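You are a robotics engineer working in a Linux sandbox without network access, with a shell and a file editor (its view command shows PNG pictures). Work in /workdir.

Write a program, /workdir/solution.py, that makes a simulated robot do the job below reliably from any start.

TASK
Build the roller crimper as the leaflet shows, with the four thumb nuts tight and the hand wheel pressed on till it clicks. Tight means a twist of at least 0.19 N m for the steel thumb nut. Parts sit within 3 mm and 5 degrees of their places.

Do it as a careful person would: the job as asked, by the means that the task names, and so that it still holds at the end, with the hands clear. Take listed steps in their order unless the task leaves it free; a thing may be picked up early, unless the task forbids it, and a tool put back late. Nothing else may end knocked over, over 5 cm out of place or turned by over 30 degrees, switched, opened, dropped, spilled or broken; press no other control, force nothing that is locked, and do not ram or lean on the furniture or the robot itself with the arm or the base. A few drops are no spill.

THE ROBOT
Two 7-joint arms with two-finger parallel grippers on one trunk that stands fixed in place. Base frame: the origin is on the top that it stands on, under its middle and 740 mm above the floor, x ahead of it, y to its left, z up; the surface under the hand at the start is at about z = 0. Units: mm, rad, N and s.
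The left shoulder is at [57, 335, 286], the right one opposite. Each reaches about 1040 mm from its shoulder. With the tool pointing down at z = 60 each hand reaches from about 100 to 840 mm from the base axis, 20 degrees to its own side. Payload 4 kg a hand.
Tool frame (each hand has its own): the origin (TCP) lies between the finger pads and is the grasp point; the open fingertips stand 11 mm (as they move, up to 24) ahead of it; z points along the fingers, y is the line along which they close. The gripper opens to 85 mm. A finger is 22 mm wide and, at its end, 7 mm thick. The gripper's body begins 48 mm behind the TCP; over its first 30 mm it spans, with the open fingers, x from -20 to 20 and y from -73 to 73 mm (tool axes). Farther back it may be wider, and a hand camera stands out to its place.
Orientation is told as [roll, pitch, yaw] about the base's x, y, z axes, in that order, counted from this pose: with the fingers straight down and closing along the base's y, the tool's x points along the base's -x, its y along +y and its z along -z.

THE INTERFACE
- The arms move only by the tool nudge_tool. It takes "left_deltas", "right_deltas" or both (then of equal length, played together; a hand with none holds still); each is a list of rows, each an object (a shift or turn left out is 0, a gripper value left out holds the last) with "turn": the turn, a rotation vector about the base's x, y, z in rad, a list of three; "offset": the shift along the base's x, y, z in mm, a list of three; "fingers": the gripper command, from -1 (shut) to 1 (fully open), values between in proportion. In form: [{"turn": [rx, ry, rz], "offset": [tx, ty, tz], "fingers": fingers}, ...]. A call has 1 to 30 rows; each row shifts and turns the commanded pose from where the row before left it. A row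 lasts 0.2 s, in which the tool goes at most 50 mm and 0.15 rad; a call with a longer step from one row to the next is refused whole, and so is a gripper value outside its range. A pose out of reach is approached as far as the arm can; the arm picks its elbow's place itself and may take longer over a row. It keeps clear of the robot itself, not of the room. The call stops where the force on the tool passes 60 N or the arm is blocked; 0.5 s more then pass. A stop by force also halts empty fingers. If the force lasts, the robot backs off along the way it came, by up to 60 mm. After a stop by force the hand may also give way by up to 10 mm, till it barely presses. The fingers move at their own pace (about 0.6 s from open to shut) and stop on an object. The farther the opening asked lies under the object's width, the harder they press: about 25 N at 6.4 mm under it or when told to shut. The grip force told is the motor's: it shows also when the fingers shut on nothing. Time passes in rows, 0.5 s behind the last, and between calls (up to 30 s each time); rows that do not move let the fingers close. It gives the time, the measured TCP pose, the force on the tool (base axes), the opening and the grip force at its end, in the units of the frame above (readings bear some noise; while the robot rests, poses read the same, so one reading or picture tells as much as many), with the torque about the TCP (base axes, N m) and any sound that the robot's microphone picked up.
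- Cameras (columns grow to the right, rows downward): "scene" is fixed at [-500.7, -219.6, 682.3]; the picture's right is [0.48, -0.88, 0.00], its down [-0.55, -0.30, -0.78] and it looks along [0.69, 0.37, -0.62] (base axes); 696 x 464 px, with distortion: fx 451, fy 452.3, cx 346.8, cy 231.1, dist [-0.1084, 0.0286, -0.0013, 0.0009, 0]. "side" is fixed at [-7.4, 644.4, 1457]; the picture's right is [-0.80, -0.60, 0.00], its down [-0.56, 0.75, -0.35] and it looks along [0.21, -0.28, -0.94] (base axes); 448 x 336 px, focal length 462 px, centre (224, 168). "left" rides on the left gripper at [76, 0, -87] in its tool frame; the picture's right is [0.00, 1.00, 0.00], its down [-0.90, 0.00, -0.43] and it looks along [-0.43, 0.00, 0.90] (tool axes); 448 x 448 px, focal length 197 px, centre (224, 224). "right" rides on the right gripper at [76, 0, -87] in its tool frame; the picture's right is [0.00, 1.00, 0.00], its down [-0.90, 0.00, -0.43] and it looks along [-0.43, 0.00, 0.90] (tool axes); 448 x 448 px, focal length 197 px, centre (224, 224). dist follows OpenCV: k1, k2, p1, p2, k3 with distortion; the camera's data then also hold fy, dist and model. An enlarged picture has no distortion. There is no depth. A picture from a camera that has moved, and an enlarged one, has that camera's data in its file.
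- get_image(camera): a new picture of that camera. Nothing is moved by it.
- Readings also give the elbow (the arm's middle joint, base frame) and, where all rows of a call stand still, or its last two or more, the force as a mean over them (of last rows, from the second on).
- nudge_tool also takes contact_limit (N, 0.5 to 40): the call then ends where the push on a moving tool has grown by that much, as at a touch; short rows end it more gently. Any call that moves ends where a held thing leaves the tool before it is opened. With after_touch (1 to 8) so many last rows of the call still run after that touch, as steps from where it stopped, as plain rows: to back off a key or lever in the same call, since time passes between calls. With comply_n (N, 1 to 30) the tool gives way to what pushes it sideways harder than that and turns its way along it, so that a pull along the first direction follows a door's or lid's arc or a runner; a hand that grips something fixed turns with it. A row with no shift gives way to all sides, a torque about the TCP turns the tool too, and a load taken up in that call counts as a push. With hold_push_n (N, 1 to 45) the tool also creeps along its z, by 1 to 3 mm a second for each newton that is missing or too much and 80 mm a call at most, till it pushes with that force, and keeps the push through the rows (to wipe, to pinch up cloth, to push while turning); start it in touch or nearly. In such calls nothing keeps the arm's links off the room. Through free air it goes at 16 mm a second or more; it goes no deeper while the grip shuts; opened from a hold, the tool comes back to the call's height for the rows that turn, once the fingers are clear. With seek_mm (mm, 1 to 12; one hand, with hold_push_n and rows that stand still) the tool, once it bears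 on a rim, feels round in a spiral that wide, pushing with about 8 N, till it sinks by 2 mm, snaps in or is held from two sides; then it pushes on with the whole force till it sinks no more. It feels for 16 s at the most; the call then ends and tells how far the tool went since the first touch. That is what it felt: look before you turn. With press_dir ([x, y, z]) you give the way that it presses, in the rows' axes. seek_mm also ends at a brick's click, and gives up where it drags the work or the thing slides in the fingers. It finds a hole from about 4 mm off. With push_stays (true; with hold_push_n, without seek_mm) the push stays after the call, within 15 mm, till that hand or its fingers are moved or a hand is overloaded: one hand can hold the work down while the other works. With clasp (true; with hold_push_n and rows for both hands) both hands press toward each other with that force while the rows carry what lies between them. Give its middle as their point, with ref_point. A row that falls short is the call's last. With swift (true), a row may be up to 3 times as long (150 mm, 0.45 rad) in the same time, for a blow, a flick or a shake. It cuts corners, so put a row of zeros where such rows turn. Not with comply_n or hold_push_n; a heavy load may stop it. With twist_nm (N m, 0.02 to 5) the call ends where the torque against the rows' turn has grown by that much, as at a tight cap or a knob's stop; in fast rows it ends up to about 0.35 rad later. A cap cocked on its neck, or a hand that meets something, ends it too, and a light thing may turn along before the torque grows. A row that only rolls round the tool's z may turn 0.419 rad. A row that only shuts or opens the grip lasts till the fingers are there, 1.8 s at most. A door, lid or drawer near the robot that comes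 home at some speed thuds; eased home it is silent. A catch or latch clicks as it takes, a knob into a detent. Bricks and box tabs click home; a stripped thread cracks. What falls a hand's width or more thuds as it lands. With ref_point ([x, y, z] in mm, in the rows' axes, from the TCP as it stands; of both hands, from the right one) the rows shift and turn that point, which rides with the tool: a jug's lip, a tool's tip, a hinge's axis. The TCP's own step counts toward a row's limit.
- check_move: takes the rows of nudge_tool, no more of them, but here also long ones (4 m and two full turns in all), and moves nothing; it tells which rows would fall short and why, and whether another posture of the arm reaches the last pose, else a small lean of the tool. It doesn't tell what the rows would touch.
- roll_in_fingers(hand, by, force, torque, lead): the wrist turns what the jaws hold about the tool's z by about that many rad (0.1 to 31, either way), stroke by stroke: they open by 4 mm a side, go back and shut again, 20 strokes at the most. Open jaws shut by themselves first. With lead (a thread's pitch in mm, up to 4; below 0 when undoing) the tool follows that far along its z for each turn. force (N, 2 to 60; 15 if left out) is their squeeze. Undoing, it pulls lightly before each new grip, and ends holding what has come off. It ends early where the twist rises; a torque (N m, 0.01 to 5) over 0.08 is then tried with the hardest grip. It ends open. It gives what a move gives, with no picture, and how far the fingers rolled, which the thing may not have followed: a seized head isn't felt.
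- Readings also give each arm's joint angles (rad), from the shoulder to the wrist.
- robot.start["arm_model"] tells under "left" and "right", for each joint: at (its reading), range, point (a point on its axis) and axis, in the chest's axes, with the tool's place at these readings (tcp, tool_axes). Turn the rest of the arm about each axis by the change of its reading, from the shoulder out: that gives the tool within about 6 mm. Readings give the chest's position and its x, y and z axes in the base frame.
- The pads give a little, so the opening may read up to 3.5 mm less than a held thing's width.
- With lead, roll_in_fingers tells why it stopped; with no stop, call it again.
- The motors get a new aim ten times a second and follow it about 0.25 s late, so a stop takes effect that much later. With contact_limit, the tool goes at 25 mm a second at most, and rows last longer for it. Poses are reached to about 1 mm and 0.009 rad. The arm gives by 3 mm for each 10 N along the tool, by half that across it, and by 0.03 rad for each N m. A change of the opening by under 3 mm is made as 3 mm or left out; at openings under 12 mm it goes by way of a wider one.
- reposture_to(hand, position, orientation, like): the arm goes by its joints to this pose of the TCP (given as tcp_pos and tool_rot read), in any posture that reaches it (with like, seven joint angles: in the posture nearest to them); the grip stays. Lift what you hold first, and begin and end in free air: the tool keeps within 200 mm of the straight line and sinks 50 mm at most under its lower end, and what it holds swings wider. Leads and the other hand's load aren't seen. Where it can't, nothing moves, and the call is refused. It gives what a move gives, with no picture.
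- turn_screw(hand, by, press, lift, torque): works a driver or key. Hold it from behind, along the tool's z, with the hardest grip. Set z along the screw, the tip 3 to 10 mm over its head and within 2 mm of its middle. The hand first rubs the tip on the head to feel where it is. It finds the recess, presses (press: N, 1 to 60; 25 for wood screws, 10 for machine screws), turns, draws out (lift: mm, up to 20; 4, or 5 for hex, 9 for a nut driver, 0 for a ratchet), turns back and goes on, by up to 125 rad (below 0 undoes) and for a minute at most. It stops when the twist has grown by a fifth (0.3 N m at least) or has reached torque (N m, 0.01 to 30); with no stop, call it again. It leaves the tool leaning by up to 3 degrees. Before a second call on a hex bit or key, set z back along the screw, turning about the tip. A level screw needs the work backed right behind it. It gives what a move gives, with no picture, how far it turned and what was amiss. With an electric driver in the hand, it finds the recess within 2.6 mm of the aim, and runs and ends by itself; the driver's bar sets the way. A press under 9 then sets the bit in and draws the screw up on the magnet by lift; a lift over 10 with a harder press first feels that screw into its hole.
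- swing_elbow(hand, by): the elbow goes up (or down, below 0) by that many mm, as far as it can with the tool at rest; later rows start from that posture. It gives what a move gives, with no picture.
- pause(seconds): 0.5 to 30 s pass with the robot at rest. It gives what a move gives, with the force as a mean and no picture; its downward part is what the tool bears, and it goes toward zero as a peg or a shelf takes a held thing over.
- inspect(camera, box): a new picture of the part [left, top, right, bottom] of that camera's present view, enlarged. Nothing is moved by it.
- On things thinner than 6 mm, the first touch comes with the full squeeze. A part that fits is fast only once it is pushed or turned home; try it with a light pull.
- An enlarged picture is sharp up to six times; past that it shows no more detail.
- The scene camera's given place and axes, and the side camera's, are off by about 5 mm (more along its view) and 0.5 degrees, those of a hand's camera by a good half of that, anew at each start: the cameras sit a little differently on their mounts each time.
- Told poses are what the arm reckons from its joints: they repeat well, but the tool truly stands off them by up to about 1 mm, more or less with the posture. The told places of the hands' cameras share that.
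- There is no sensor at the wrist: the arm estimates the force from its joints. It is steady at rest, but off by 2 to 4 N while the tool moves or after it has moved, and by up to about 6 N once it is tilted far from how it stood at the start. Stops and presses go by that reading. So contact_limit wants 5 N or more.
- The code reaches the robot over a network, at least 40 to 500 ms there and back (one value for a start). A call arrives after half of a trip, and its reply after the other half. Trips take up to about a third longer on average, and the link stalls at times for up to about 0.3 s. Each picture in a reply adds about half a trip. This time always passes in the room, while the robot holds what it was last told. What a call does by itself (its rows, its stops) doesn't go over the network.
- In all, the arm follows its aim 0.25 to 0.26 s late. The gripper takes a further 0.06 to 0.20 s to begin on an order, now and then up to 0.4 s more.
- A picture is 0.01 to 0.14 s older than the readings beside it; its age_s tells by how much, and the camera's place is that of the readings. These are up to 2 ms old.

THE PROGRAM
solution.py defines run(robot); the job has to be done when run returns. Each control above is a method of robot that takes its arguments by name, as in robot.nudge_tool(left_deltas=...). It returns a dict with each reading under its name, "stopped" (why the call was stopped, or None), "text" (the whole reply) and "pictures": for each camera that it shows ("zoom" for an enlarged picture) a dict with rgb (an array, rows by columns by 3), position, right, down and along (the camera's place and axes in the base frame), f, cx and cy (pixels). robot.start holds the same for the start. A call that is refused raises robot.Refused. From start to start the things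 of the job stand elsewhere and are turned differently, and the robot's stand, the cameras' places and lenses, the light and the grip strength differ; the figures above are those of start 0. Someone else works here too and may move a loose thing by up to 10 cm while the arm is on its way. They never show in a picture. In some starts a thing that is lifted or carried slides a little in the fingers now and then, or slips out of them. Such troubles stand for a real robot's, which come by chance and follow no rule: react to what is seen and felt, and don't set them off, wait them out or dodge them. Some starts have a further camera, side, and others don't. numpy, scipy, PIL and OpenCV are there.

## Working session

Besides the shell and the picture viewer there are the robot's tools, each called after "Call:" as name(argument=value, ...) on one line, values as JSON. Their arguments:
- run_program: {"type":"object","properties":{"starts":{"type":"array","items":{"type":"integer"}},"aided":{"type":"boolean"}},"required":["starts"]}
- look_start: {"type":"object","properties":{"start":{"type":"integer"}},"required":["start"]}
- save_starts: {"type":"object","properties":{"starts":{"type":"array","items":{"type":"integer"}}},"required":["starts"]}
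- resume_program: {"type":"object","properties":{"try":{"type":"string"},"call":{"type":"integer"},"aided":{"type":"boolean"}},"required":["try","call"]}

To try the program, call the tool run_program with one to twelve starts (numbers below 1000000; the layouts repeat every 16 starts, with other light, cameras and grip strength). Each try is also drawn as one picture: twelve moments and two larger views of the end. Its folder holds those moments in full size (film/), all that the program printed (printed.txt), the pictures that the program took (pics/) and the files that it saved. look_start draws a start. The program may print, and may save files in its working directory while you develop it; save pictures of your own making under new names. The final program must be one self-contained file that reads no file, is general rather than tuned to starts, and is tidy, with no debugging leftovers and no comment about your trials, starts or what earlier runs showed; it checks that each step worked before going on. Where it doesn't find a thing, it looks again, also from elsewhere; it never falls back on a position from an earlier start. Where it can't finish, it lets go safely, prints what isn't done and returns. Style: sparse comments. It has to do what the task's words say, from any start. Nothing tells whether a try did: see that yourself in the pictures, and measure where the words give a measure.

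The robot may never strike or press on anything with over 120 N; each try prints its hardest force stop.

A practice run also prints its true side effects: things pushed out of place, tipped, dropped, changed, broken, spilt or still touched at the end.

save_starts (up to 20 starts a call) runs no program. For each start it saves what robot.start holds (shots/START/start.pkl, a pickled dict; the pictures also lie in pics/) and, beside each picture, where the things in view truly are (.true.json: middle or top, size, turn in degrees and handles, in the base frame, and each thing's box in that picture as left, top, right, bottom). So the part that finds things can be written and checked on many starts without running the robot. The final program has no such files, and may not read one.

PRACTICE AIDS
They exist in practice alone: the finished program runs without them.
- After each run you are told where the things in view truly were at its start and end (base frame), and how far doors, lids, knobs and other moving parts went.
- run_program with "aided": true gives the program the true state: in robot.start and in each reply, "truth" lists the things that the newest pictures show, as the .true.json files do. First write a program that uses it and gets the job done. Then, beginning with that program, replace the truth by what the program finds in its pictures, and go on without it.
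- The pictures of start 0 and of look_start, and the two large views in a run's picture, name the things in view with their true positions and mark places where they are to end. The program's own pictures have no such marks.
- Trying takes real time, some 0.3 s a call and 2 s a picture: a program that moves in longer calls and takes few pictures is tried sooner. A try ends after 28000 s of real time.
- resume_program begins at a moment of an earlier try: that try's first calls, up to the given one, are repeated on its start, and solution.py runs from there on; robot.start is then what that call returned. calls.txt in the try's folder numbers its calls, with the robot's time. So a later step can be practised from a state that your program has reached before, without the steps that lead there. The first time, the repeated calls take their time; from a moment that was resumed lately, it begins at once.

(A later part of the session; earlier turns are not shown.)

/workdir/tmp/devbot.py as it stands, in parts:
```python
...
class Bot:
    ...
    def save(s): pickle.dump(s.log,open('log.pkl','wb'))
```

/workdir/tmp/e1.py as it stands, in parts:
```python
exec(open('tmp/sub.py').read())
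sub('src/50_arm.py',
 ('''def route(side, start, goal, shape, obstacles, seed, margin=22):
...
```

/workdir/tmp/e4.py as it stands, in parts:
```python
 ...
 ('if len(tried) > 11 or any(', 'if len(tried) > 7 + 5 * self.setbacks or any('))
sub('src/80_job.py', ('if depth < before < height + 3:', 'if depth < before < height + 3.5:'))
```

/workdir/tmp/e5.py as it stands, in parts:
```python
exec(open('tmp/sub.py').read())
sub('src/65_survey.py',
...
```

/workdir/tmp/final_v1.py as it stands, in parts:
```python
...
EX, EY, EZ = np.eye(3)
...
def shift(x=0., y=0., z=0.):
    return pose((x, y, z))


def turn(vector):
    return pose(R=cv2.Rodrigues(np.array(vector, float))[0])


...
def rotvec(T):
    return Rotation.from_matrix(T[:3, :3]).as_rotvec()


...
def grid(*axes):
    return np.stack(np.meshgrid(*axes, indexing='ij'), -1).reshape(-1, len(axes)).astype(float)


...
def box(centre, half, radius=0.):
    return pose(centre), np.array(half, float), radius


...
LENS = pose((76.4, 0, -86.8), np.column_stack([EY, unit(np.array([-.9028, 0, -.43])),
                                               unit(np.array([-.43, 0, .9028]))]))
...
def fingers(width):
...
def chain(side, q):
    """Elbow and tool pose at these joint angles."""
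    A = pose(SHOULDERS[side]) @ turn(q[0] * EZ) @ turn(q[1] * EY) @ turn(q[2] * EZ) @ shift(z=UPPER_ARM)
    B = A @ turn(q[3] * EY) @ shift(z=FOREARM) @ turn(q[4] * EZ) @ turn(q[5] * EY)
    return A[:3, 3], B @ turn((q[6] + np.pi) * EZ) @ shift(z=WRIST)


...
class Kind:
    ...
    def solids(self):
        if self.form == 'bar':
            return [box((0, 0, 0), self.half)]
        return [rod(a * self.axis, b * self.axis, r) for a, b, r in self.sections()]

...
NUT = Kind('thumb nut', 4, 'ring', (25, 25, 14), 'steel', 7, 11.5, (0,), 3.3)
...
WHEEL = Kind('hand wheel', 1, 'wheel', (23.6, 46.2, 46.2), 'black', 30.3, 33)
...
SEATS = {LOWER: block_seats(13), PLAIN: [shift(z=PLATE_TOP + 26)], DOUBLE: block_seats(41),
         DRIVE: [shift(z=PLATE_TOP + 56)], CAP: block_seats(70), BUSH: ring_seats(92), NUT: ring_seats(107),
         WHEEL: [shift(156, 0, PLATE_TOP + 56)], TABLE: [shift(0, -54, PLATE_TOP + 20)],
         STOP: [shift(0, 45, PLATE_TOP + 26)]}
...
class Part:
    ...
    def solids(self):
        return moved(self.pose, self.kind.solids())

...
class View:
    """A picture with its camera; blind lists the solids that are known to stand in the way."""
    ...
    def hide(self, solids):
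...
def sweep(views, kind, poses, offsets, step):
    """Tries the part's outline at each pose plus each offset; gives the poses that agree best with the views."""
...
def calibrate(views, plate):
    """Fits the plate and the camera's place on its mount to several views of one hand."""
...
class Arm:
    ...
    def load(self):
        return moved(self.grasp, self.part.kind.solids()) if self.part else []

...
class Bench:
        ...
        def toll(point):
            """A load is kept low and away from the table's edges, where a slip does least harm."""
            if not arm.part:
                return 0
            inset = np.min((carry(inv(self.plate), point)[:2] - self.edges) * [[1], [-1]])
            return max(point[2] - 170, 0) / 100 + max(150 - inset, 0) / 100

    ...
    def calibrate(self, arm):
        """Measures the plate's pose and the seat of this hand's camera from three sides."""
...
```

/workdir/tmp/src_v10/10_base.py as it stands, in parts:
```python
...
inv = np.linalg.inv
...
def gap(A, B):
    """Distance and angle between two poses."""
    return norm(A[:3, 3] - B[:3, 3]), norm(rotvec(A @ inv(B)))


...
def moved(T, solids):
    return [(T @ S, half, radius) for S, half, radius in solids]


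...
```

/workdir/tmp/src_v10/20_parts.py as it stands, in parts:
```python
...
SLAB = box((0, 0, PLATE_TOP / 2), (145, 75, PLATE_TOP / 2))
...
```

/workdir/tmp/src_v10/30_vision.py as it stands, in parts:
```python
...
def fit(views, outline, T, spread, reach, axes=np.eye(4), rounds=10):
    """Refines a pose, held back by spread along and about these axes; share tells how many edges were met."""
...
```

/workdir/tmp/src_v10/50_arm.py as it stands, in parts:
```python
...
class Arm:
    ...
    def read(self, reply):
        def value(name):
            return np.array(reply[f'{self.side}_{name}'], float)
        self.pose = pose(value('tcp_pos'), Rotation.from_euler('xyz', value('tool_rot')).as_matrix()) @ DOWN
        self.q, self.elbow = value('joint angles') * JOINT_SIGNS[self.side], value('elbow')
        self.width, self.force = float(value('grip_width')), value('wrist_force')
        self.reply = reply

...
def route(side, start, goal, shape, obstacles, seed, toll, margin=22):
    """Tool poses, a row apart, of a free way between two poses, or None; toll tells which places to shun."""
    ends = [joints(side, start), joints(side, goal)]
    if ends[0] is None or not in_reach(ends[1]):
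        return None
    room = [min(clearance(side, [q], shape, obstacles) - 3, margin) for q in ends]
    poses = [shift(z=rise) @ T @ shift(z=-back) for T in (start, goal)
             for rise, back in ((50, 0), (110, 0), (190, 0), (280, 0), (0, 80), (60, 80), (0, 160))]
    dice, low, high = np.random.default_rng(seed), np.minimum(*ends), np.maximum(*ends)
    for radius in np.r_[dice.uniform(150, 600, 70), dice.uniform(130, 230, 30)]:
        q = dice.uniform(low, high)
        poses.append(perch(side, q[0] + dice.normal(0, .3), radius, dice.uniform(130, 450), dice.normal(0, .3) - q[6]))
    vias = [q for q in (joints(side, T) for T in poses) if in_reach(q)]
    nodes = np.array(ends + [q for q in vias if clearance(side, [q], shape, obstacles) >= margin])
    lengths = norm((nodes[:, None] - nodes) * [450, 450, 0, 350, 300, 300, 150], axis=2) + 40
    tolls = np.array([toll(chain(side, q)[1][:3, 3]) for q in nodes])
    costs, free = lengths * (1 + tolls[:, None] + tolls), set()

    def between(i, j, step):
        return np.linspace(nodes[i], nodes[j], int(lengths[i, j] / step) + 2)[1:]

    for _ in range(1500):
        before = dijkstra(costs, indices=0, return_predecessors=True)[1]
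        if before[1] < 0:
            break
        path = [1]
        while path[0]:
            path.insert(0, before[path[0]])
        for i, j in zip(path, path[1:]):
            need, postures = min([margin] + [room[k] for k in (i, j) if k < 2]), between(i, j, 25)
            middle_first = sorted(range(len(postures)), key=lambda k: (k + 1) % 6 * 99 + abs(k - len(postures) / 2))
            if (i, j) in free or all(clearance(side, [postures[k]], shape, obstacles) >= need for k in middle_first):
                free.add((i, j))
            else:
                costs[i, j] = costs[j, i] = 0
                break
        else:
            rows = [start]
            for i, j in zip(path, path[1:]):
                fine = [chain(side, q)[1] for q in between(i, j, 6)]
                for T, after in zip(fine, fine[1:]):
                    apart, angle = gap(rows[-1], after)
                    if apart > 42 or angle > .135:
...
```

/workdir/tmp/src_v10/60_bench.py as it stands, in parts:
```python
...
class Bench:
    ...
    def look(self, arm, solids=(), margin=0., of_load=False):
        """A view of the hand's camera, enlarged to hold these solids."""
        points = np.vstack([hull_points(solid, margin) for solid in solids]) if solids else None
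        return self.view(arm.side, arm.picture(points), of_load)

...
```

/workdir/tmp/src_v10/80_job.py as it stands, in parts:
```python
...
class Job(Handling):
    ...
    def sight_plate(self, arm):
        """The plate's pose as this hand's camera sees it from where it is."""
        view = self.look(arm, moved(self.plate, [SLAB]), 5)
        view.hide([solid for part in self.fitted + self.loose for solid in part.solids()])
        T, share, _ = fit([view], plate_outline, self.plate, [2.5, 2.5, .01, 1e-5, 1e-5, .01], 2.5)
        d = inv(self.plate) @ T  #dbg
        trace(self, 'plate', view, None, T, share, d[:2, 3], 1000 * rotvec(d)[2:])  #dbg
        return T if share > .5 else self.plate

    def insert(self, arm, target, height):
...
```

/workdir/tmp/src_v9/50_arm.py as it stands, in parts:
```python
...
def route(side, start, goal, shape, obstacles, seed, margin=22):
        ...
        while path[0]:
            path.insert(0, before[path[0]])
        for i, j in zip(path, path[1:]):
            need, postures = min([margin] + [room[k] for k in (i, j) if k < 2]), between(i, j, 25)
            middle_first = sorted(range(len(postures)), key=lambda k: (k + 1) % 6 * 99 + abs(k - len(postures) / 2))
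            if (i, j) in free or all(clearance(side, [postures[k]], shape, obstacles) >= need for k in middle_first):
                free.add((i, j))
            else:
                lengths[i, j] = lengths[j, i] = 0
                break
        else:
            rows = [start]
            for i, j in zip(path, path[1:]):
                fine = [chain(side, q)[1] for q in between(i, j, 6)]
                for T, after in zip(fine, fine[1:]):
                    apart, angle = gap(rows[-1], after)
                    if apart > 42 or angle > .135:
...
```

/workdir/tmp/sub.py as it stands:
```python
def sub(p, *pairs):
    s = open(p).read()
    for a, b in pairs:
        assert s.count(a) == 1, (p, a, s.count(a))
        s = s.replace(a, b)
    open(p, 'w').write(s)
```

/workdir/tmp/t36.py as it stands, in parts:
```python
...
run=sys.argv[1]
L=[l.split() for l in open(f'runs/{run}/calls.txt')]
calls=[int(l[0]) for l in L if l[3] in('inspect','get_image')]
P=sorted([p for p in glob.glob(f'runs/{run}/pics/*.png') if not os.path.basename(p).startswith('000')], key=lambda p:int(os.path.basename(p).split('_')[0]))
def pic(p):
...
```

Call:
run_program(starts=[409,410])

```text
start 409: the program ran to its end; ended at 1774 s after 480 calls; force stops 0; side effects: none; picture: runs/074_start409/film.png
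truly, at the start (base frame, mm): lower bearing block middle [297.0, -382.0, 13.0], turned -154.0 degrees; lower bearing block middle [445.0, -266.0, 13.0], turned -140.0 degrees; plain roller middle [288.0, 351.0, 23.0], turned -94.0 degrees; double bearing block middle [219.0, 12.0, 15.0], turned -104.0 degrees; double bearing block middle [484.0, 77.0, 15.0], turned 164.0 degrees; drive roller middle [388.0, 421.0, 23.0], turned -90.0 degrees; bearing cap middle [192.0, -219.0, 14.0], turned -8.0 degrees; bearing cap middle [313.0, -169.0, 14.0], turned 117.0 degrees; spring bush middle [341.0, -100.0, 8.0], turned 47.0 degrees; spring bush middle [291.0, -78.0, 8.0], turned -3.0 degrees; spring bush middle [627.0, -204.0, 8.0], turned -126.0 degrees; spring bush middle [388.0, -344.0, 8.0], turned -166.0 degrees; feed table middle [495.0, 480.0, 20.0], turned -4.0 degrees; depth stop middle [522.0, 601.0, 26.0], turned 6.0 degrees; steel thumb nut middle [164.0, -322.0, 7.0], turned 81.0 degrees; steel thumb nut middle [336.0, -39.0, 7.0], turned 159.0 degrees
truly, at the end (base frame, mm): lower bearing block middle [368.0, 272.0, 23.0], turned -90.0 degrees; lower bearing block middle [368.0, 27.0, 23.0], turned -90.0 degrees; plain roller middle [369.0, 150.0, 36.0], turned -180.0 degrees; double bearing block middle [368.0, 272.0, 51.0], turned -90.0 degrees; double bearing block middle [368.0, 27.0, 51.0], turned 90.0 degrees; drive roller middle [368.0, 140.0, 66.0], turned -180.0 degrees; bearing cap middle [368.0, 271.0, 80.0], turned 90.0 degrees; bearing cap middle [368.0, 28.0, 80.0], turned 90.0 degrees; spring bush middle [394.0, 28.0, 102.0], turned 59.0 degrees; spring bush middle [392.0, 272.0, 102.0], turned 48.0 degrees; spring bush middle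 [342.0, 272.0, 102.0], turned -115.0 degrees; spring bush middle [343.0, 28.0, 102.0], turned -114.0 degrees; feed table middle [313.0, 150.0, 30.0], turned -90.0 degrees; depth stop middle [413.0, 150.0, 36.0], turned -90.0 degrees; steel thumb nut middle [393.0, 28.0, 117.0], turned 6.0 degrees; steel thumb nut middle [343.0, 272.0, 117.0], turned 163.0 degrees
Trying again: the lower bearing block slipped out of the fingers.
DONE

start 410: the program ran to its end; ended at 1916 s after 580 calls; force stops 0; side effects: none; picture: runs/074_start410/film.png
truly, at the start (base frame, mm): lower bearing block middle [185.0, 181.0, 13.0], turned 119.0 degrees; lower bearing block middle [404.0, -240.0, 13.0], turned 18.0 degrees; plain roller middle [350.0, 344.0, 23.0], turned -82.0 degrees; double bearing block middle [68.0, -112.0, 15.0], turned -109.0 degrees; double bearing block middle [606.0, -113.0, 15.0], turned -105.0 degrees; drive roller middle [416.0, 428.0, 23.0], turned -95.0 degrees; bearing cap middle [428.0, -125.0, 14.0], turned 177.0 degrees; bearing cap middle [472.0, -11.0, 14.0], turned -11.0 degrees; spring bush middle [451.0, -235.0, 8.0], turned -1.0 degrees; spring bush middle [229.0, -288.0, 8.0], turned 97.0 degrees; spring bush middle [502.0, -289.0, 8.0], turned -161.0 degrees; spring bush middle [366.0, -52.0, 8.0], turned -102.0 degrees; feed table middle [280.0, 514.0, 20.0], turned -14.0 degrees; depth stop middle [200.0, 624.0, 26.0], turned -6.0 degrees; steel thumb nut middle [563.0, -171.0, 7.0], turned 88.0 degrees; steel thumb nut middle [238.0, -32.0, 7.0], turned 151.0 degrees
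truly, at the end (base frame, mm): lower bearing block middle [369.0, 27.0, 23.0], turned 90.0 degrees; lower bearing block middle [368.0, 273.0, 23.0], turned 90.0 degrees; plain roller middle [368.0, 150.0, 36.0], turned -180.0 degrees; double bearing block middle [369.0, 27.0, 51.0], turned 90.0 degrees; double bearing block middle [368.0, 273.0, 51.0], turned 90.0 degrees; drive roller middle [368.0, 140.0, 66.0], turned -180.0 degrees; bearing cap middle [368.0, 272.0, 80.0], turned -90.0 degrees; bearing cap middle [369.0, 27.0, 80.0], turned 90.0 degrees; spring bush middle [343.0, 272.0, 102.0], turned 48.0 degrees; spring bush middle [392.0, 272.0, 102.0], turned 167.0 degrees; spring bush middle [343.0, 28.0, 102.0], turned -110.0 degrees; spring bush middle [393.0, 28.0, 102.0], turned -93.0 degrees; feed table middle [313.0, 150.0, 30.0], turned -90.0 degrees; depth stop middle [413.0, 150.0, 36.0], turned -90.0 degrees; steel thumb nut middle [343.0, 272.0, 117.0], turned 111.0 degrees; steel thumb nut middle [343.0, 28.0, 117.0], turned 112.0 degrees
Trying again: the double bearing block slipped out of the fingers.
Trying again: the bearing cap could not be picked up where it lay.
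Trying again: the bearing cap slipped out of the fingers.
Trying again: the feed table slipped out of the fingers.
DONE
```

```bash
cd /workdir && cp tmp/final_v1.py solution.py; sed -n 407,440p runs/073_start409/calls.txt | awk '{printf "%s:%s:%s ", $1,$2,substr($4,1,1)}'; echo; sed -n 620,660p runs/073_start410/calls.txt | awk '{printf "%s:%s:%s ", $1,$2,substr($4,1,1)}'; echo; for r in 074_start409 074_start410; do sed -n '/## hand wheel/,/## feed/p' runs/$r/log.txt | grep "wheel \[\|seek\|press\|settled\|in hand\|STOP" | cut -c1-150; done; grep -h "   seek\|   press" runs/071*/log.txt runs/066*/log.txt | grep -v "^     seek" | awk '{print $1,$2}' | sed 's/\[.*//' | sort | uniq -c
```

```text
407:1618.3:n 408:1621.9:n 409:1622.0:i 410:1623.0:n 411:1626.4:n 412:1629.0:n 413:1629.1:i 414:1630.5:n 415:1633.5:n 416:1635.2:n 417:1636.3:n 418:1637.5:n 419:1639.9:n 420:1641.7:n 421:1641.7:i 422:1641.9:i 423:1643.1:n 424:1645.1:n 425:1650.8:n 426:1653.0:n 427:1655.1:n 428:1656.5:n 429:1657.3:n 430:1658.0:n 431:1658.8:n 432:1659.6:n 433:1660.4:n 434:1661.4:n 435:1663.1:n 436:1667.2:n 437:1667.3:i 438:1668.5:n 439:1672.7:n 440:1674.3:n 
620:1929.5:r 621:1930.5:n 622:1934.5:n 623:1934.6:i 624:1935.7:n 625:1940.1:n 626:1943.8:n 627:1944.0:i 628:1945.3:n 629:1948.3:n 630:1950.0:n 631:1951.2:n 632:1952.5:n 633:1954.5:n 634:1956.3:n 635:1956.4:i 636:1956.6:i 637:1957.8:n 638:1959.9:n 639:1967.7:n 640:1969.9:n 641:1972.1:n 642:1973.5:n 643:1974.3:n 644:1975.1:n 645:1976.1:n 646:1976.9:n 647:1977.7:n 648:1978.5:n 649:1979.3:n 650:1980.2:n 651:1981.0:n 652:1981.8:n 653:1982.6:n 654:1984.2:n 655:1985.8:n 656:1990.3:n 657:1990.5:i 658:1991.8:n 659:1996.0:n 660:1997.2:n 
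   in hand 88 0.73 [ 0.29 -1.04  0.54] [ 0.   -0.37  2.48]
   wheel [1.25 0.01 0.54] 1707.8 err [0. 0. 0.] [-0. -0.  0.] z 78.5 F [-2.9 -5.4 -1.3] w 45.6  
   press 15 [ 0.74 -0.38  1.23] 1709.9 err [0. 0. 0.] [ 0. -0.  0.] z 79.2 F [ -4.  -15.2  -3.4] w 45.6  
   press 19 [-0.32 -0.76  1.53] 1712.1 err [0. 0. 0.] [-0.  0.  0.] z 79.5 F [ -3.9 -19.2  -5.1] w 45.6  ['heard: snap']
   settled [ 1.26 -0.47  0.35] 1719.7 err [-0.   2.5 -0.1] [6. 2. 1.] z 78.3 F [-5.2  4.2  1.4] w 45.6  
   in hand 108 0.75 [ 1.03 -1.03  1.  ] [-0.    0.89  2.25]
   wheel [ 0.94 -0.23  0.21] 1791.2 err [0. 0. 0.] [0. 0. 0.] z 78.6 F [-2.  -5.6 -0.3] w 45.5  
   press 15 [ 0.66 -0.21  0.62] 1793.4 err [0. 0. 0.] [0. 0. 0.] z 79.0 F [ -2.4 -15.   -1.3] w 45.5  
   press 19 [-0.4  -0.8   1.02] 1795.7 err [0. 0. 0.] [0. 0. 0.] z 79.4 F [ -3.3 -18.9  -2.5] w 45.5  ['heard: snap']
   settled [ 1.41 -0.5   0.31] 1803.6 err [ 0.2  2.2 -0.1] [ 6.  2. -2.] z 78.7 F [-3.9  2.9  3.1] w 45.5  
     22 press 15
     21 press 19
      3 press 22
```

```bash
cd /workdir && grep -n "^def fit" -A26 src/30_vision.py | cut -c1-140; grep -h "   plate " runs/071*/log.txt runs/074*/log.txt | sed 's/[][]/ /g' | awk '{n++; s=$3; if(s<=.5) low++; else {d=sqrt($4*$4+$5*$5); if(d>1.5)a++; if(d>2)b++; if(d>2.5)c++; y=$6<0?-$6:$6; if(y>4)e++; if(y>6)f++; if(d>m)m=d; if(y>my)my=y}} END{print n,low,a,b,c,e,f,m,my}'; for r in runs/071*; do sed -n '/## hand wheel/,/## feed/p' $r/log.txt | grep "  plate\|wheel \[" | cut -c1-45 | tr '\n' ' '; echo; done
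```

```text
292:def fit(views, outline, T, spread, reach, axes=np.eye(4), rounds=10):
293-    """Refines a pose, held back by spread along and about these axes; share tells how many edges were met."""
294-    frame = pose(T[:3, 3], axes[:3, :3])
295-    own, x, stiffness = inv(frame) @ T, np.zeros(6), np.diag(1 / np.array(spread, float) ** 2)
296-    for k in (1, 1, .7, .5, .3, .2, .1, .1, 0, 0)[-rounds:]:
297-        A, b, met, weights = stiffness.copy(), -stiffness @ x, [], []
298-        for view in views:
299-            pixels = max(k * reach * view.scale(T[:3, 3]), 1.5)
300-            a, c, m, w = edge_equations(view, outline, lambda y: (frame @ twist(y) @ own, view.pose), x, pixels)
301-            A, b, met, weights = A + a, b + c, np.r_[met, m], np.r_[weights, w]
302-        x += np.linalg.solve(A, b)
303-    return Fit(frame @ twist(x) @ own, met @ weights / max(weights.sum(), 25), weights.sum())
304-
305-
306-def sweep(views, kind, poses, offsets, step):
307-    """Tries the part's outline at each pose plus each offset; gives the poses that agree best with the views."""
308-    grains, found = [], []
309-    for view in views:
310-        smooth = cv2.GaussianBlur(view.rgb, (0, 0), 1.2)
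311-        gx, gy = (cv2.Sobel(smooth, -1, *order) / 8 for order in ((1, 0), (0, 1)))
312-        grain = np.dstack([(gx * gx - gy * gy).sum(2), 2 * (gx * gy).sum(2)]) / \
313-            ((gx * gx + gy * gy).sum(2, keepdims=True) + 8)
314-        grains.append(cv2.GaussianBlur(grain, (0, 0), .45 * step * view.scale(poses[0][:3, 3])))
315-    for T in poses:
316-        scores = np.zeros(len(offsets))
317-        for view, grain in zip(views, grains):
318-            points, tangents, _, weights = kind.outline(carry(inv(T), view.eye)).placed(T, view)
267 8 16 1  53 9 2.00639 7.9
   plate 82 0.48 [ 0.   -1.53] [1.13]    wheel [ 0.52 -0.67  0.63] 1545.6 err [0. 0 
   plate 103 0.56 [-0.   -0.52] [-0.68]    wheel [2.13 0.35 0.76] 1772.0 err [0. 0. 0 
   plate 179 0.36 [-0.   -0.65] [-2.06]    wheel [0.26 0.21 0.14] 2002.3 err [ 0.  -2 
   plate 117 0.52 [-0.    0.96] [4.43]    wheel [-1.02  0.39  0.2 ] 1970.2 err [-0.3 
   plate 89 1.0 [ 0.18 -1.  ] [-1.2]    wheel [-1.17  0.36 -0.16] 1653.7 err [ 0.1 
   plate 90 0.52 [-0.   -0.56] [-0.17]    wheel [ 1.14 -0.17  0.3 ] 1672.2 err [0. 0 
   plate 93 0.52 [0.   0.44] [-1.06]    wheel [-0.51  0.11  0.5 ] 1719.1 err [ 0.1 
   plate 90 0.48 [0.   0.05] [-1.24]    wheel [-0.09 -0.23 -0.16] 1793.1 err [0. 0 
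   plate 93 0.48 [ 0.   -0.06] [0.09]    wheel [ 0.82 -0.21  0.66] 1860.3 err [0. 0 
   plate 130 0.52 [ 0.   -0.76] [0.79]    wheel [-0.11  0.35 -0.32] 2361.5 err [-1.4 
   plate 203 0.4 [-0.    0.68] [4.75]    wheel [-0.87  1.27  0.57] 2146.0 err [0. 0 
   plate 159 0.48 [-0.    0.48] [3.29]    wheel [-0.19 -0.12  0.53] 2282.2 err [0. 0 
```

```bash
cd /workdir && cat > solution.py <<'EOF'
def run(robot):
    seen = {}
    for camera in ('scene', 'left', 'right'):
        for t in robot.get_image(camera=camera).get('truth', []):
            seen[str(t)[:60]] = t
    for t in robot.inspect(camera='scene', box=[340, 200, 440, 300]).get('truth', []):
        seen[str(t)[:60]] = t
    for t in seen.values():
        if 'wheel' in str(t) or 'drive' in str(t) or 'nut' in str(t):
            print(str(t)[:170])
EOF
cat > tmp/e6.py <<'EOF'
exec(open('tmp/sub.py').read())
sub('src/80_job.py',
 ('''from where it is."""
        view = self.look(arm, moved(self.plate, [SLAB]), 5)''','''from where it is; a plate that has slid is followed."""
        view = self.look(arm, moved(self.plate, [SLAB]), 5)'''),
 ('''        T, share, _ = fit([view], plate_outline, self.plate, [2.5, 2.5, .01, 1e-5, 1e-5, .01], 2.5)
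''','''        near, far = (fit([view], plate_outline, self.plate, [mm, mm, .01, 1e-5, 1e-5, mm / 250], mm) for mm in (2.5, 8))
        T, share, _ = far if far.share > near.share + .2 else near
'''),
 ('''        return T if share > .5 else self.plate
''','''        if share > .8 and gap(T, self.plate)[0] > 2.5:
            print('plate slid')  #dbg
            for part in self.fitted:
                part.pose = T @ inv(self.plate) @ part.pose
            self.plate = T
        return T if share > .5 else self.plate
'''))
EOF
python3 tmp/e6.py; awk 'length>120 && !/#dbg/' src/80_job.py
```

```text
(no output)
```

Call:
resume_program(try="073_start410", call=687, aided=true)

```text
start 410: the program ran to its end; ended at 2040 s after 4 calls; force stops 0; side effects: none; picture: runs/075_start410/film.png
truly, at the start (base frame, mm): lower bearing block middle [185.0, 181.0, 13.0], turned 119.0 degrees; lower bearing block middle [404.0, -240.0, 13.0], turned 18.0 degrees; plain roller middle [350.0, 344.0, 23.0], turned -82.0 degrees; double bearing block middle [68.0, -112.0, 15.0], turned -109.0 degrees; double bearing block middle [606.0, -113.0, 15.0], turned -105.0 degrees; drive roller middle [416.0, 428.0, 23.0], turned -95.0 degrees; bearing cap middle [428.0, -125.0, 14.0], turned 177.0 degrees; bearing cap middle [472.0, -11.0, 14.0], turned -11.0 degrees; spring bush middle [451.0, -235.0, 8.0], turned -1.0 degrees; spring bush middle [229.0, -288.0, 8.0], turned 97.0 degrees; spring bush middle [502.0, -289.0, 8.0], turned -161.0 degrees; spring bush middle [366.0, -52.0, 8.0], turned -102.0 degrees; feed table middle [280.0, 514.0, 20.0], turned -14.0 degrees; depth stop middle [200.0, 624.0, 26.0], turned -6.0 degrees; steel thumb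 nut middle [563.0, -171.0, 7.0], turned 88.0 degrees; steel thumb nut middle [238.0, -32.0, 7.0], turned 151.0 degrees
truly, at the end (base frame, mm): lower bearing block middle [368.0, 273.0, 23.0], turned 90.0 degrees; lower bearing block middle [366.0, 28.0, 23.0], turned 89.0 degrees; plain roller middle [367.0, 150.0, 36.0], turned 179.0 degrees; double bearing block middle [368.0, 273.0, 51.0], turned 89.0 degrees; double bearing block middle [365.0, 28.0, 51.0], turned 89.0 degrees; drive roller middle [366.0, 139.0, 66.0], turned 180.0 degrees; bearing cap middle [368.0, 272.0, 80.0], turned 89.0 degrees; bearing cap middle [366.0, 29.0, 80.0], turned -91.0 degrees; spring bush middle [391.0, 28.0, 102.0], turned -3.0 degrees; spring bush middle [392.0, 272.0, 102.0], turned 166.0 degrees; spring bush middle [341.0, 29.0, 102.0], turned -94.0 degrees; feed table middle [313.0, 151.0, 30.0], turned -90.0 degrees; depth stop middle [411.0, 149.0, 36.0], turned -90.0 degrees; steel thumb nut middle [343.0, 273.0, 117.0], turned 111.0 degrees; steel thumb nut middle [340.0, 29.0, 117.0], turned 114.0 degrees; steel thumb nut middle [390.0, 28.0, 117.0], turned 163.0 degrees
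{'name': 'drive roller', 'centre': [366.0, 139.0, 66.0], 'size': [29.0, 29.0, 292.0], 'yaw': 180.0, 'tilt': 90, 'foot_top_z': [48.0, 83.0]}
{'name': 'steel thumb nut', 'centre': [343.0, 273.0, 117.0], 'size': [25.0, 25.0, 14.0], 'yaw': 111.0, 'tilt': 0, 'foot_top_z': [110.0, 124.0]}
{'name': 'steel thumb nut', 'centre': [340.0, 29.0, 117.0], 'size': [25.0, 25.0, 14.0], 'yaw': 114.0, 'tilt': 0, 'foot_top_z': [110.0, 124.0]}
{'name': 'steel thumb nut', 'centre': [390.0, 28.0, 117.0], 'size': [25.0, 25.0, 14.0], 'yaw': 163.0, 'tilt': 0, 'foot_top_z': [110.0, 124.0]}
```

```bash
cd /workdir && cp tmp/final_v1.py solution.py; ls runs/075_start410/pics | grep png | tail -5; python3 - <<'EOF'
from PIL import Image
import glob
P=sorted(glob.glob('runs/075_start410/pics/*.png'))[-4:]
W=Image.new('RGB',(1500,500))
for i,p in enumerate([p for p in P if 'scene' not in p][-3:]):
    W.paste(Image.open(p).convert('RGB').resize((500,500)),(i*500,0))
W.save('tmp/a.png')
EOF
```

```text
751_zoom.png
752_scene.png
753_left.png
754_right.png
755_zoom.png
```

View /workdir/tmp/a.png

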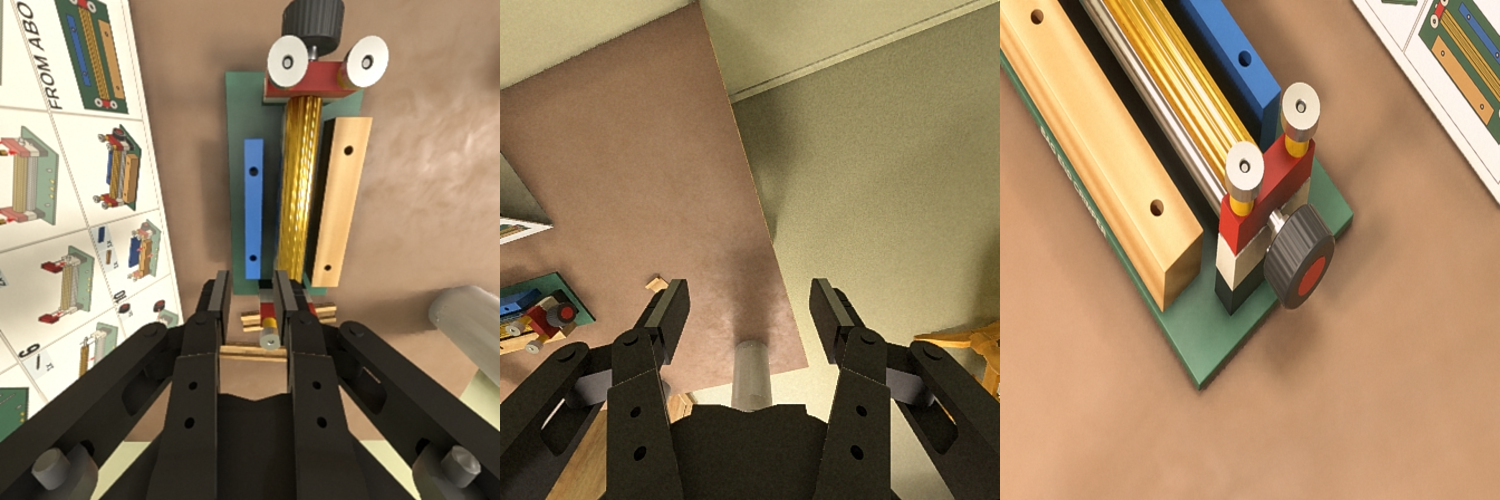

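```bash
cd /workdir && cat > tmp/t37.py <<'EOF'
import sys,glob,json,os
exec(open('tmp/final_v1.py').read())
from PIL import Image
np.set_printoptions(precision=1,suppress=True)
def pic(p):
    d=json.load(open(p[:-3]+'json')); d['rgb']=np.array(Image.open(p).convert('RGB')); return d
for run,extra,cs in (('073_start410',['runs/075_start410/pics/753_left.png'],(666,682)),('073_start409',[],(446,462,496))):
    L=[l.split() for l in open(f'runs/{run}/calls.txt')]
    calls=[int(l[0]) for l in L if l[3] in('inspect','get_image')]
    P=sorted([p for p in glob.glob(f'runs/{run}/pics/*.png') if not os.path.basename(p).startswith('000')], key=lambda p:int(os.path.basename(p).split('_')[0]))
    plate=shift(368,150,0)@turn(-np.pi/2*EZ)
    V=[View(pic(p),None) for p in P[:6]]
    pl,m,s=calibrate(V[:3],plate); plr,_,_=calibrate(V[3:],plate); t=V[0].table
    built=[so for k in SEATS for seat in SEATS[k] for so in Part(k,plr@seat).solids()]
    for c in cs:
        v=View(pic(P[calls.index(c)]),t,m); tool=v.told@inv(LENS)
        v.hide(built+moved(tool,fingers(30)+[box((0,0,20),(90,20,20))]))
        for mm in (2.5,8):
            T,share,_=fit([v],plate_outline,plr,[mm,mm,.01,1e-5,1e-5,mm/250],mm); D=inv(plr)@T
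            print(run,c,mm,round(share,2),D[:2,3],round(1000*rotvec(D)[2],1))
    for p in extra:
        v=View(pic(p),t,m); v.hide(built[:0]+moved(v.told@inv(LENS),fingers(30)))
        for kind in (NUT,WHEEL):
          for seat in SEATS[kind]:
            if seat[0,3]<0: continue
            S=T@seat
            w=View(pic(p),t,m); w.hide([so for k in SEATS for se in SEATS[k] if not (k is kind and se is seat) for so in Part(k,T@se).solids()])
            S=sweep([w],kind,[S],grid(np.arange(-8,9),np.arange(-8,9),[0]),1)[0]
            f=fit([w],kind.outline,S,[2,2,.01,1e-4,1e-4,.01],1.5); print(kind.name,seat[:3,3],(inv(T)@f.pose)[:3,3],round(f.share,2))
EOF
python3 tmp/t37.py
```

```text
073_start410 666 2.5 0.32 [-0.6  0. ] -8.7
073_start410 666 8 0.88 [-0.8 -2.8] -6.2
073_start410 682 2.5 0.32 [ 0.4 -0. ] -5.1
073_start410 682 8 0.76 [ 0.  -1.8] -11.2
thumb nut [122. -25. 117.] [122.  -24.7 117. ] 0.99
thumb nut [122.  25. 117.] [121.9  25.1 117. ] 0.95
hand wheel [156.   0.  66.] [157.2   0.2  66. ] 0.77
073_start409 446 2.5 0.56 [-0.  0.] 7.6
073_start409 446 8 0.56 [ 0.  -1.4] 21.9
073_start409 462 2.5 0.8 [-0.4  1.2] 5.4
073_start409 462 8 0.8 [-0.3  1.1] 6.1
073_start409 496 2.5 0.8 [-0.5  1.1] 6.1
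073_start409 496 8 0.8 [-0.5  1. ] 6.9
```

```bash
cd /workdir && cat > tmp/e7.py <<'EOF'
exec(open('tmp/sub.py').read())
sub('src/80_job.py',
 ('far.share > near.share + .2 else', 'far.share > max(near.share + .2, .7) else'),
 ('if share > .8 and gap(T, self.plate)', 'if share > .7 and gap(T, self.plate)'))
EOF
python3 tmp/e7.py; grep -l "no free way" runs/0[5-7]*/log.txt runs/0[5-7]*/printed.txt 2>/dev/null | cut -d/ -f2 | sort -u | tr '\n' ' '; python3 tmp/cl.py 073_start408 0 500; awk 'NR>1{d=$2-p; if(d>9 && $4!="roll_in_fingers") printf "%s:%.0f:%s ", $1,d,substr($4,1,3)} {p=$2}' runs/073_start408/calls.txt
```

```text
066_start259 073_start408 nPnPnInInInnInInInn
  20 t=   66.3 PnGnnGnGnGnnGnInnnnn
  40 t=  117.2 nnIInnnnnnnInnnInnnn
  60 t=  160.6 nnnIInnnnnnInnInnnnn
  80 t=  207.6 nnIInnnnnnnnnnInnnIn
 100 t=  246.6 nnnnnnIInnnnInnSInnn
 120 t=  283.0 nnnnIInnnnInSnInnnIn
 140 t=  322.3 nnnnnnnIInnnnnnnnnnI
 160 t=  355.8 nInnnnnnnnIInnnnInSI
 180 t=  391.5 nnnnnnnIInnnnInInnnn
 200 t=  428.0 nnnIInnnnInInnnnnnnI
 220 t=  462.4 InnnnInInnnnnnnIInnn
 240 t=  498.7 nInSInnnnnnSnIInnnnI
 260 t=  551.7 nInnnnnnSnIInnnnRnRn
 280 t=  684.0 RnRnRnRnRnRnRnRnRnnn
 300 t=  869.6 nInnnnnnnIInnnnRSnRS
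 320 t=  970.7 nRSnRSnRSnRnRSnRnnIn
 340 t= 1144.7 nnnnnnIInnnnRnRnRnRn
 360 t= 1343.3 RnRnRSnRnnInnnnnnnII
 380 t= 1410.2 nnnnRSnRSnRSnRSnRSnR
 400 t= 1623.4 nRSnRnnnSInnInnnnnnn
 420 t= 1695.0 nnnnnnInnInnnnnnSnnn
 440 t= 1747.0 nnnInnnnnnnIInnnnnnn
 460 t= 1782.5 nnnnnnInnnnnnnIInnnn
 480 t= 1822.4 InInnnnnnnnIInnnnI
5:11:nud 47:10:nud 226:10:nud 260:16:nud 298:14:nud 337:11:nud 418:12:nud 
```

```bash
cd /workdir && cat > tmp/e8.py <<'EOF'
exec(open('tmp/sub.py').read())
sub('src/50_arm.py',
 ('''    tolls = np.array([toll(chain(side, q)[1][:3, 3]) for q in nodes])
    costs, free = lengths * (1 + tolls[:, None] + tolls), set()
''','''    tolls, free = np.array([toll(chain(side, q)[1][:3, 3]) for q in nodes]), set()
'''),
 ('''    for _ in range(1500):
        before = dijkstra(costs,''','''    for heed in [1] * 400 + [0] * 1500:
        before = dijkstra(lengths * (1 + heed * (tolls[:, None] + tolls)),'''),
 ('costs[i, j] = costs[j, i] = 0','lengths[i, j] = lengths[j, i] = 0'),
 ('dice.uniform(150, 600, 70), dice.uniform(130, 230, 30)','dice.uniform(150, 600, 80), dice.uniform(130, 230, 35)'))
EOF
python3 tmp/e8.py; ./build.sh tmp/dbg.py; time python3 tmp/t35.py | cut -c1-50 | tail -8; ./final.sh; python3 tmp/undef.py; awk 'length>120' solution.py; sed -n '/^def route/,/return None$/p' solution.py | head -3; diff tmp/final_v1.py solution.py
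```

```text
2351 solution.py
[275. -98.   7.] 40 top 188.0 edge 93.0 [[-177.0, 
[151. -81.   7.] 41 top 188.0 edge 99.0 [[-176.0, 
[115. 131.   7.] 43 top 191.0 edge 96.0 [[-172.0, 
[151. 167.   7.] 45 top 188.0 edge 84.0 [[-178.0, 
[ 98. 114.   7.] 43 top 191.0 edge 95.0 [[-171.0, 
[239. 326.   7.] 46 top 189.0 edge 85.0 [[-173.0, 
[169. -98.   7.] 41 top 188.0 edge 101.0 [[-176.0,
[ 80. 131.   7.] 43 top 191.0 edge 94.0 [[-172.0, 
2266 solution.py
undefined {}
unused {'run': 2256, '_': 499}
def route(side, start, goal, shape, obstacles, seed, toll, margin=22):
    """Tool poses, a row apart, of a free way between two poses, or None; toll tells which places to shun."""
    ends = [joints(side, start), joints(side, goal)]
1215c1215
<     for radius in np.r_[dice.uniform(150, 600, 70), dice.uniform(130, 230, 30)]:
---
>     for radius in np.r_[dice.uniform(150, 600, 80), dice.uniform(130, 230, 35)]:
1221,1222c1221
<     tolls = np.array([toll(chain(side, q)[1][:3, 3]) for q in nodes])
<     costs, free = lengths * (1 + tolls[:, None] + tolls), set()
---
>     tolls, free = np.array([toll(chain(side, q)[1][:3, 3]) for q in nodes]), set()
1227,1228c1226,1227
<     for _ in range(1500):
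<         before = dijkstra(costs, indices=0, return_predecessors=True)[1]
---
>     for heed in [1] * 400 + [0] * 1500:
>         before = dijkstra(lengths * (1 + heed * (tolls[:, None] + tolls)), indices=0, return_predecessors=True)[1]
1240c1239
<                 costs[i, j] = costs[j, i] = 0
---
>                 lengths[i, j] = lengths[j, i] = 0
2004c2003
<         """The plate's pose as this hand's camera sees it from where it is."""
---
>         """The plate's pose as this hand's camera sees it from where it is; a plate that has slid is followed."""
2007c2006,2011
<         T, share, _ = fit([view], plate_outline, self.plate, [2.5, 2.5, .01, 1e-5, 1e-5, .01], 2.5)
---
>         near, far = (fit([view], plate_outline, self.plate, [mm, mm, .01, 1e-5, 1e-5, mm / 250], mm) for mm in (2.5, 8))
>         T, share, _ = far if far.share > max(near.share + .2, .7) else near
>         if share > .7 and gap(T, self.plate)[0] > 2.5:
>             for part in self.fitted:
>                 part.pose = T @ inv(self.plate) @ part.pose
>             self.plate = T
real	0m14.310s
user	0m14.307s
sys	0m0.059s
```

```bash
cd /workdir && grep -n "#" solution.py | grep -v "# -----" | cut -c1-150; grep -n "print(\|open(\|import " solution.py | cut -c1-120; cp solution.py tmp/final_v2.py; cp -r src tmp/src_v11; md5sum solution.py
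```

```text
94:# A solid is (pose, half sizes, radius of the edges along its z): a box or a cylinder.
383:# The leaflet's steps in their order, with the seats in the plate's frame.
1456:RIM = 30  # Searches leave out this strip along the table's edges at first, as walls and floor mimic parts.
1688:        # A part that has come to rest at the far wall shows where that wall really is.
1890:        # One view tells little of how far off a small part is, or of where a roller ends.
2132:        # The press has bent the arm and taken up the roller's end play; both are undone.
6:import itertools
7:from collections import namedtuple
8:from contextlib import contextmanager, suppress
9:from dataclasses import dataclass
10:from functools import cached_property, lru_cache
12:import cv2
13:import numpy as np
14:from scipy.sparse.csgraph import dijkstra
15:from scipy.spatial.transform import Rotation
1370:            print(f'Looking from elsewhere: {trouble}.')
2219:                print(f'Trying again: {trouble}.')
2253:            print(f'While finishing: {trouble}.')
2262:        print('The roller crimper is built.')
2265:        print(f'Stopped: {trouble}. Not fitted: {", ".join(undone)}.')
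bbd5ef5e5c12ddac05d1b051f18f761c  solution.py
```

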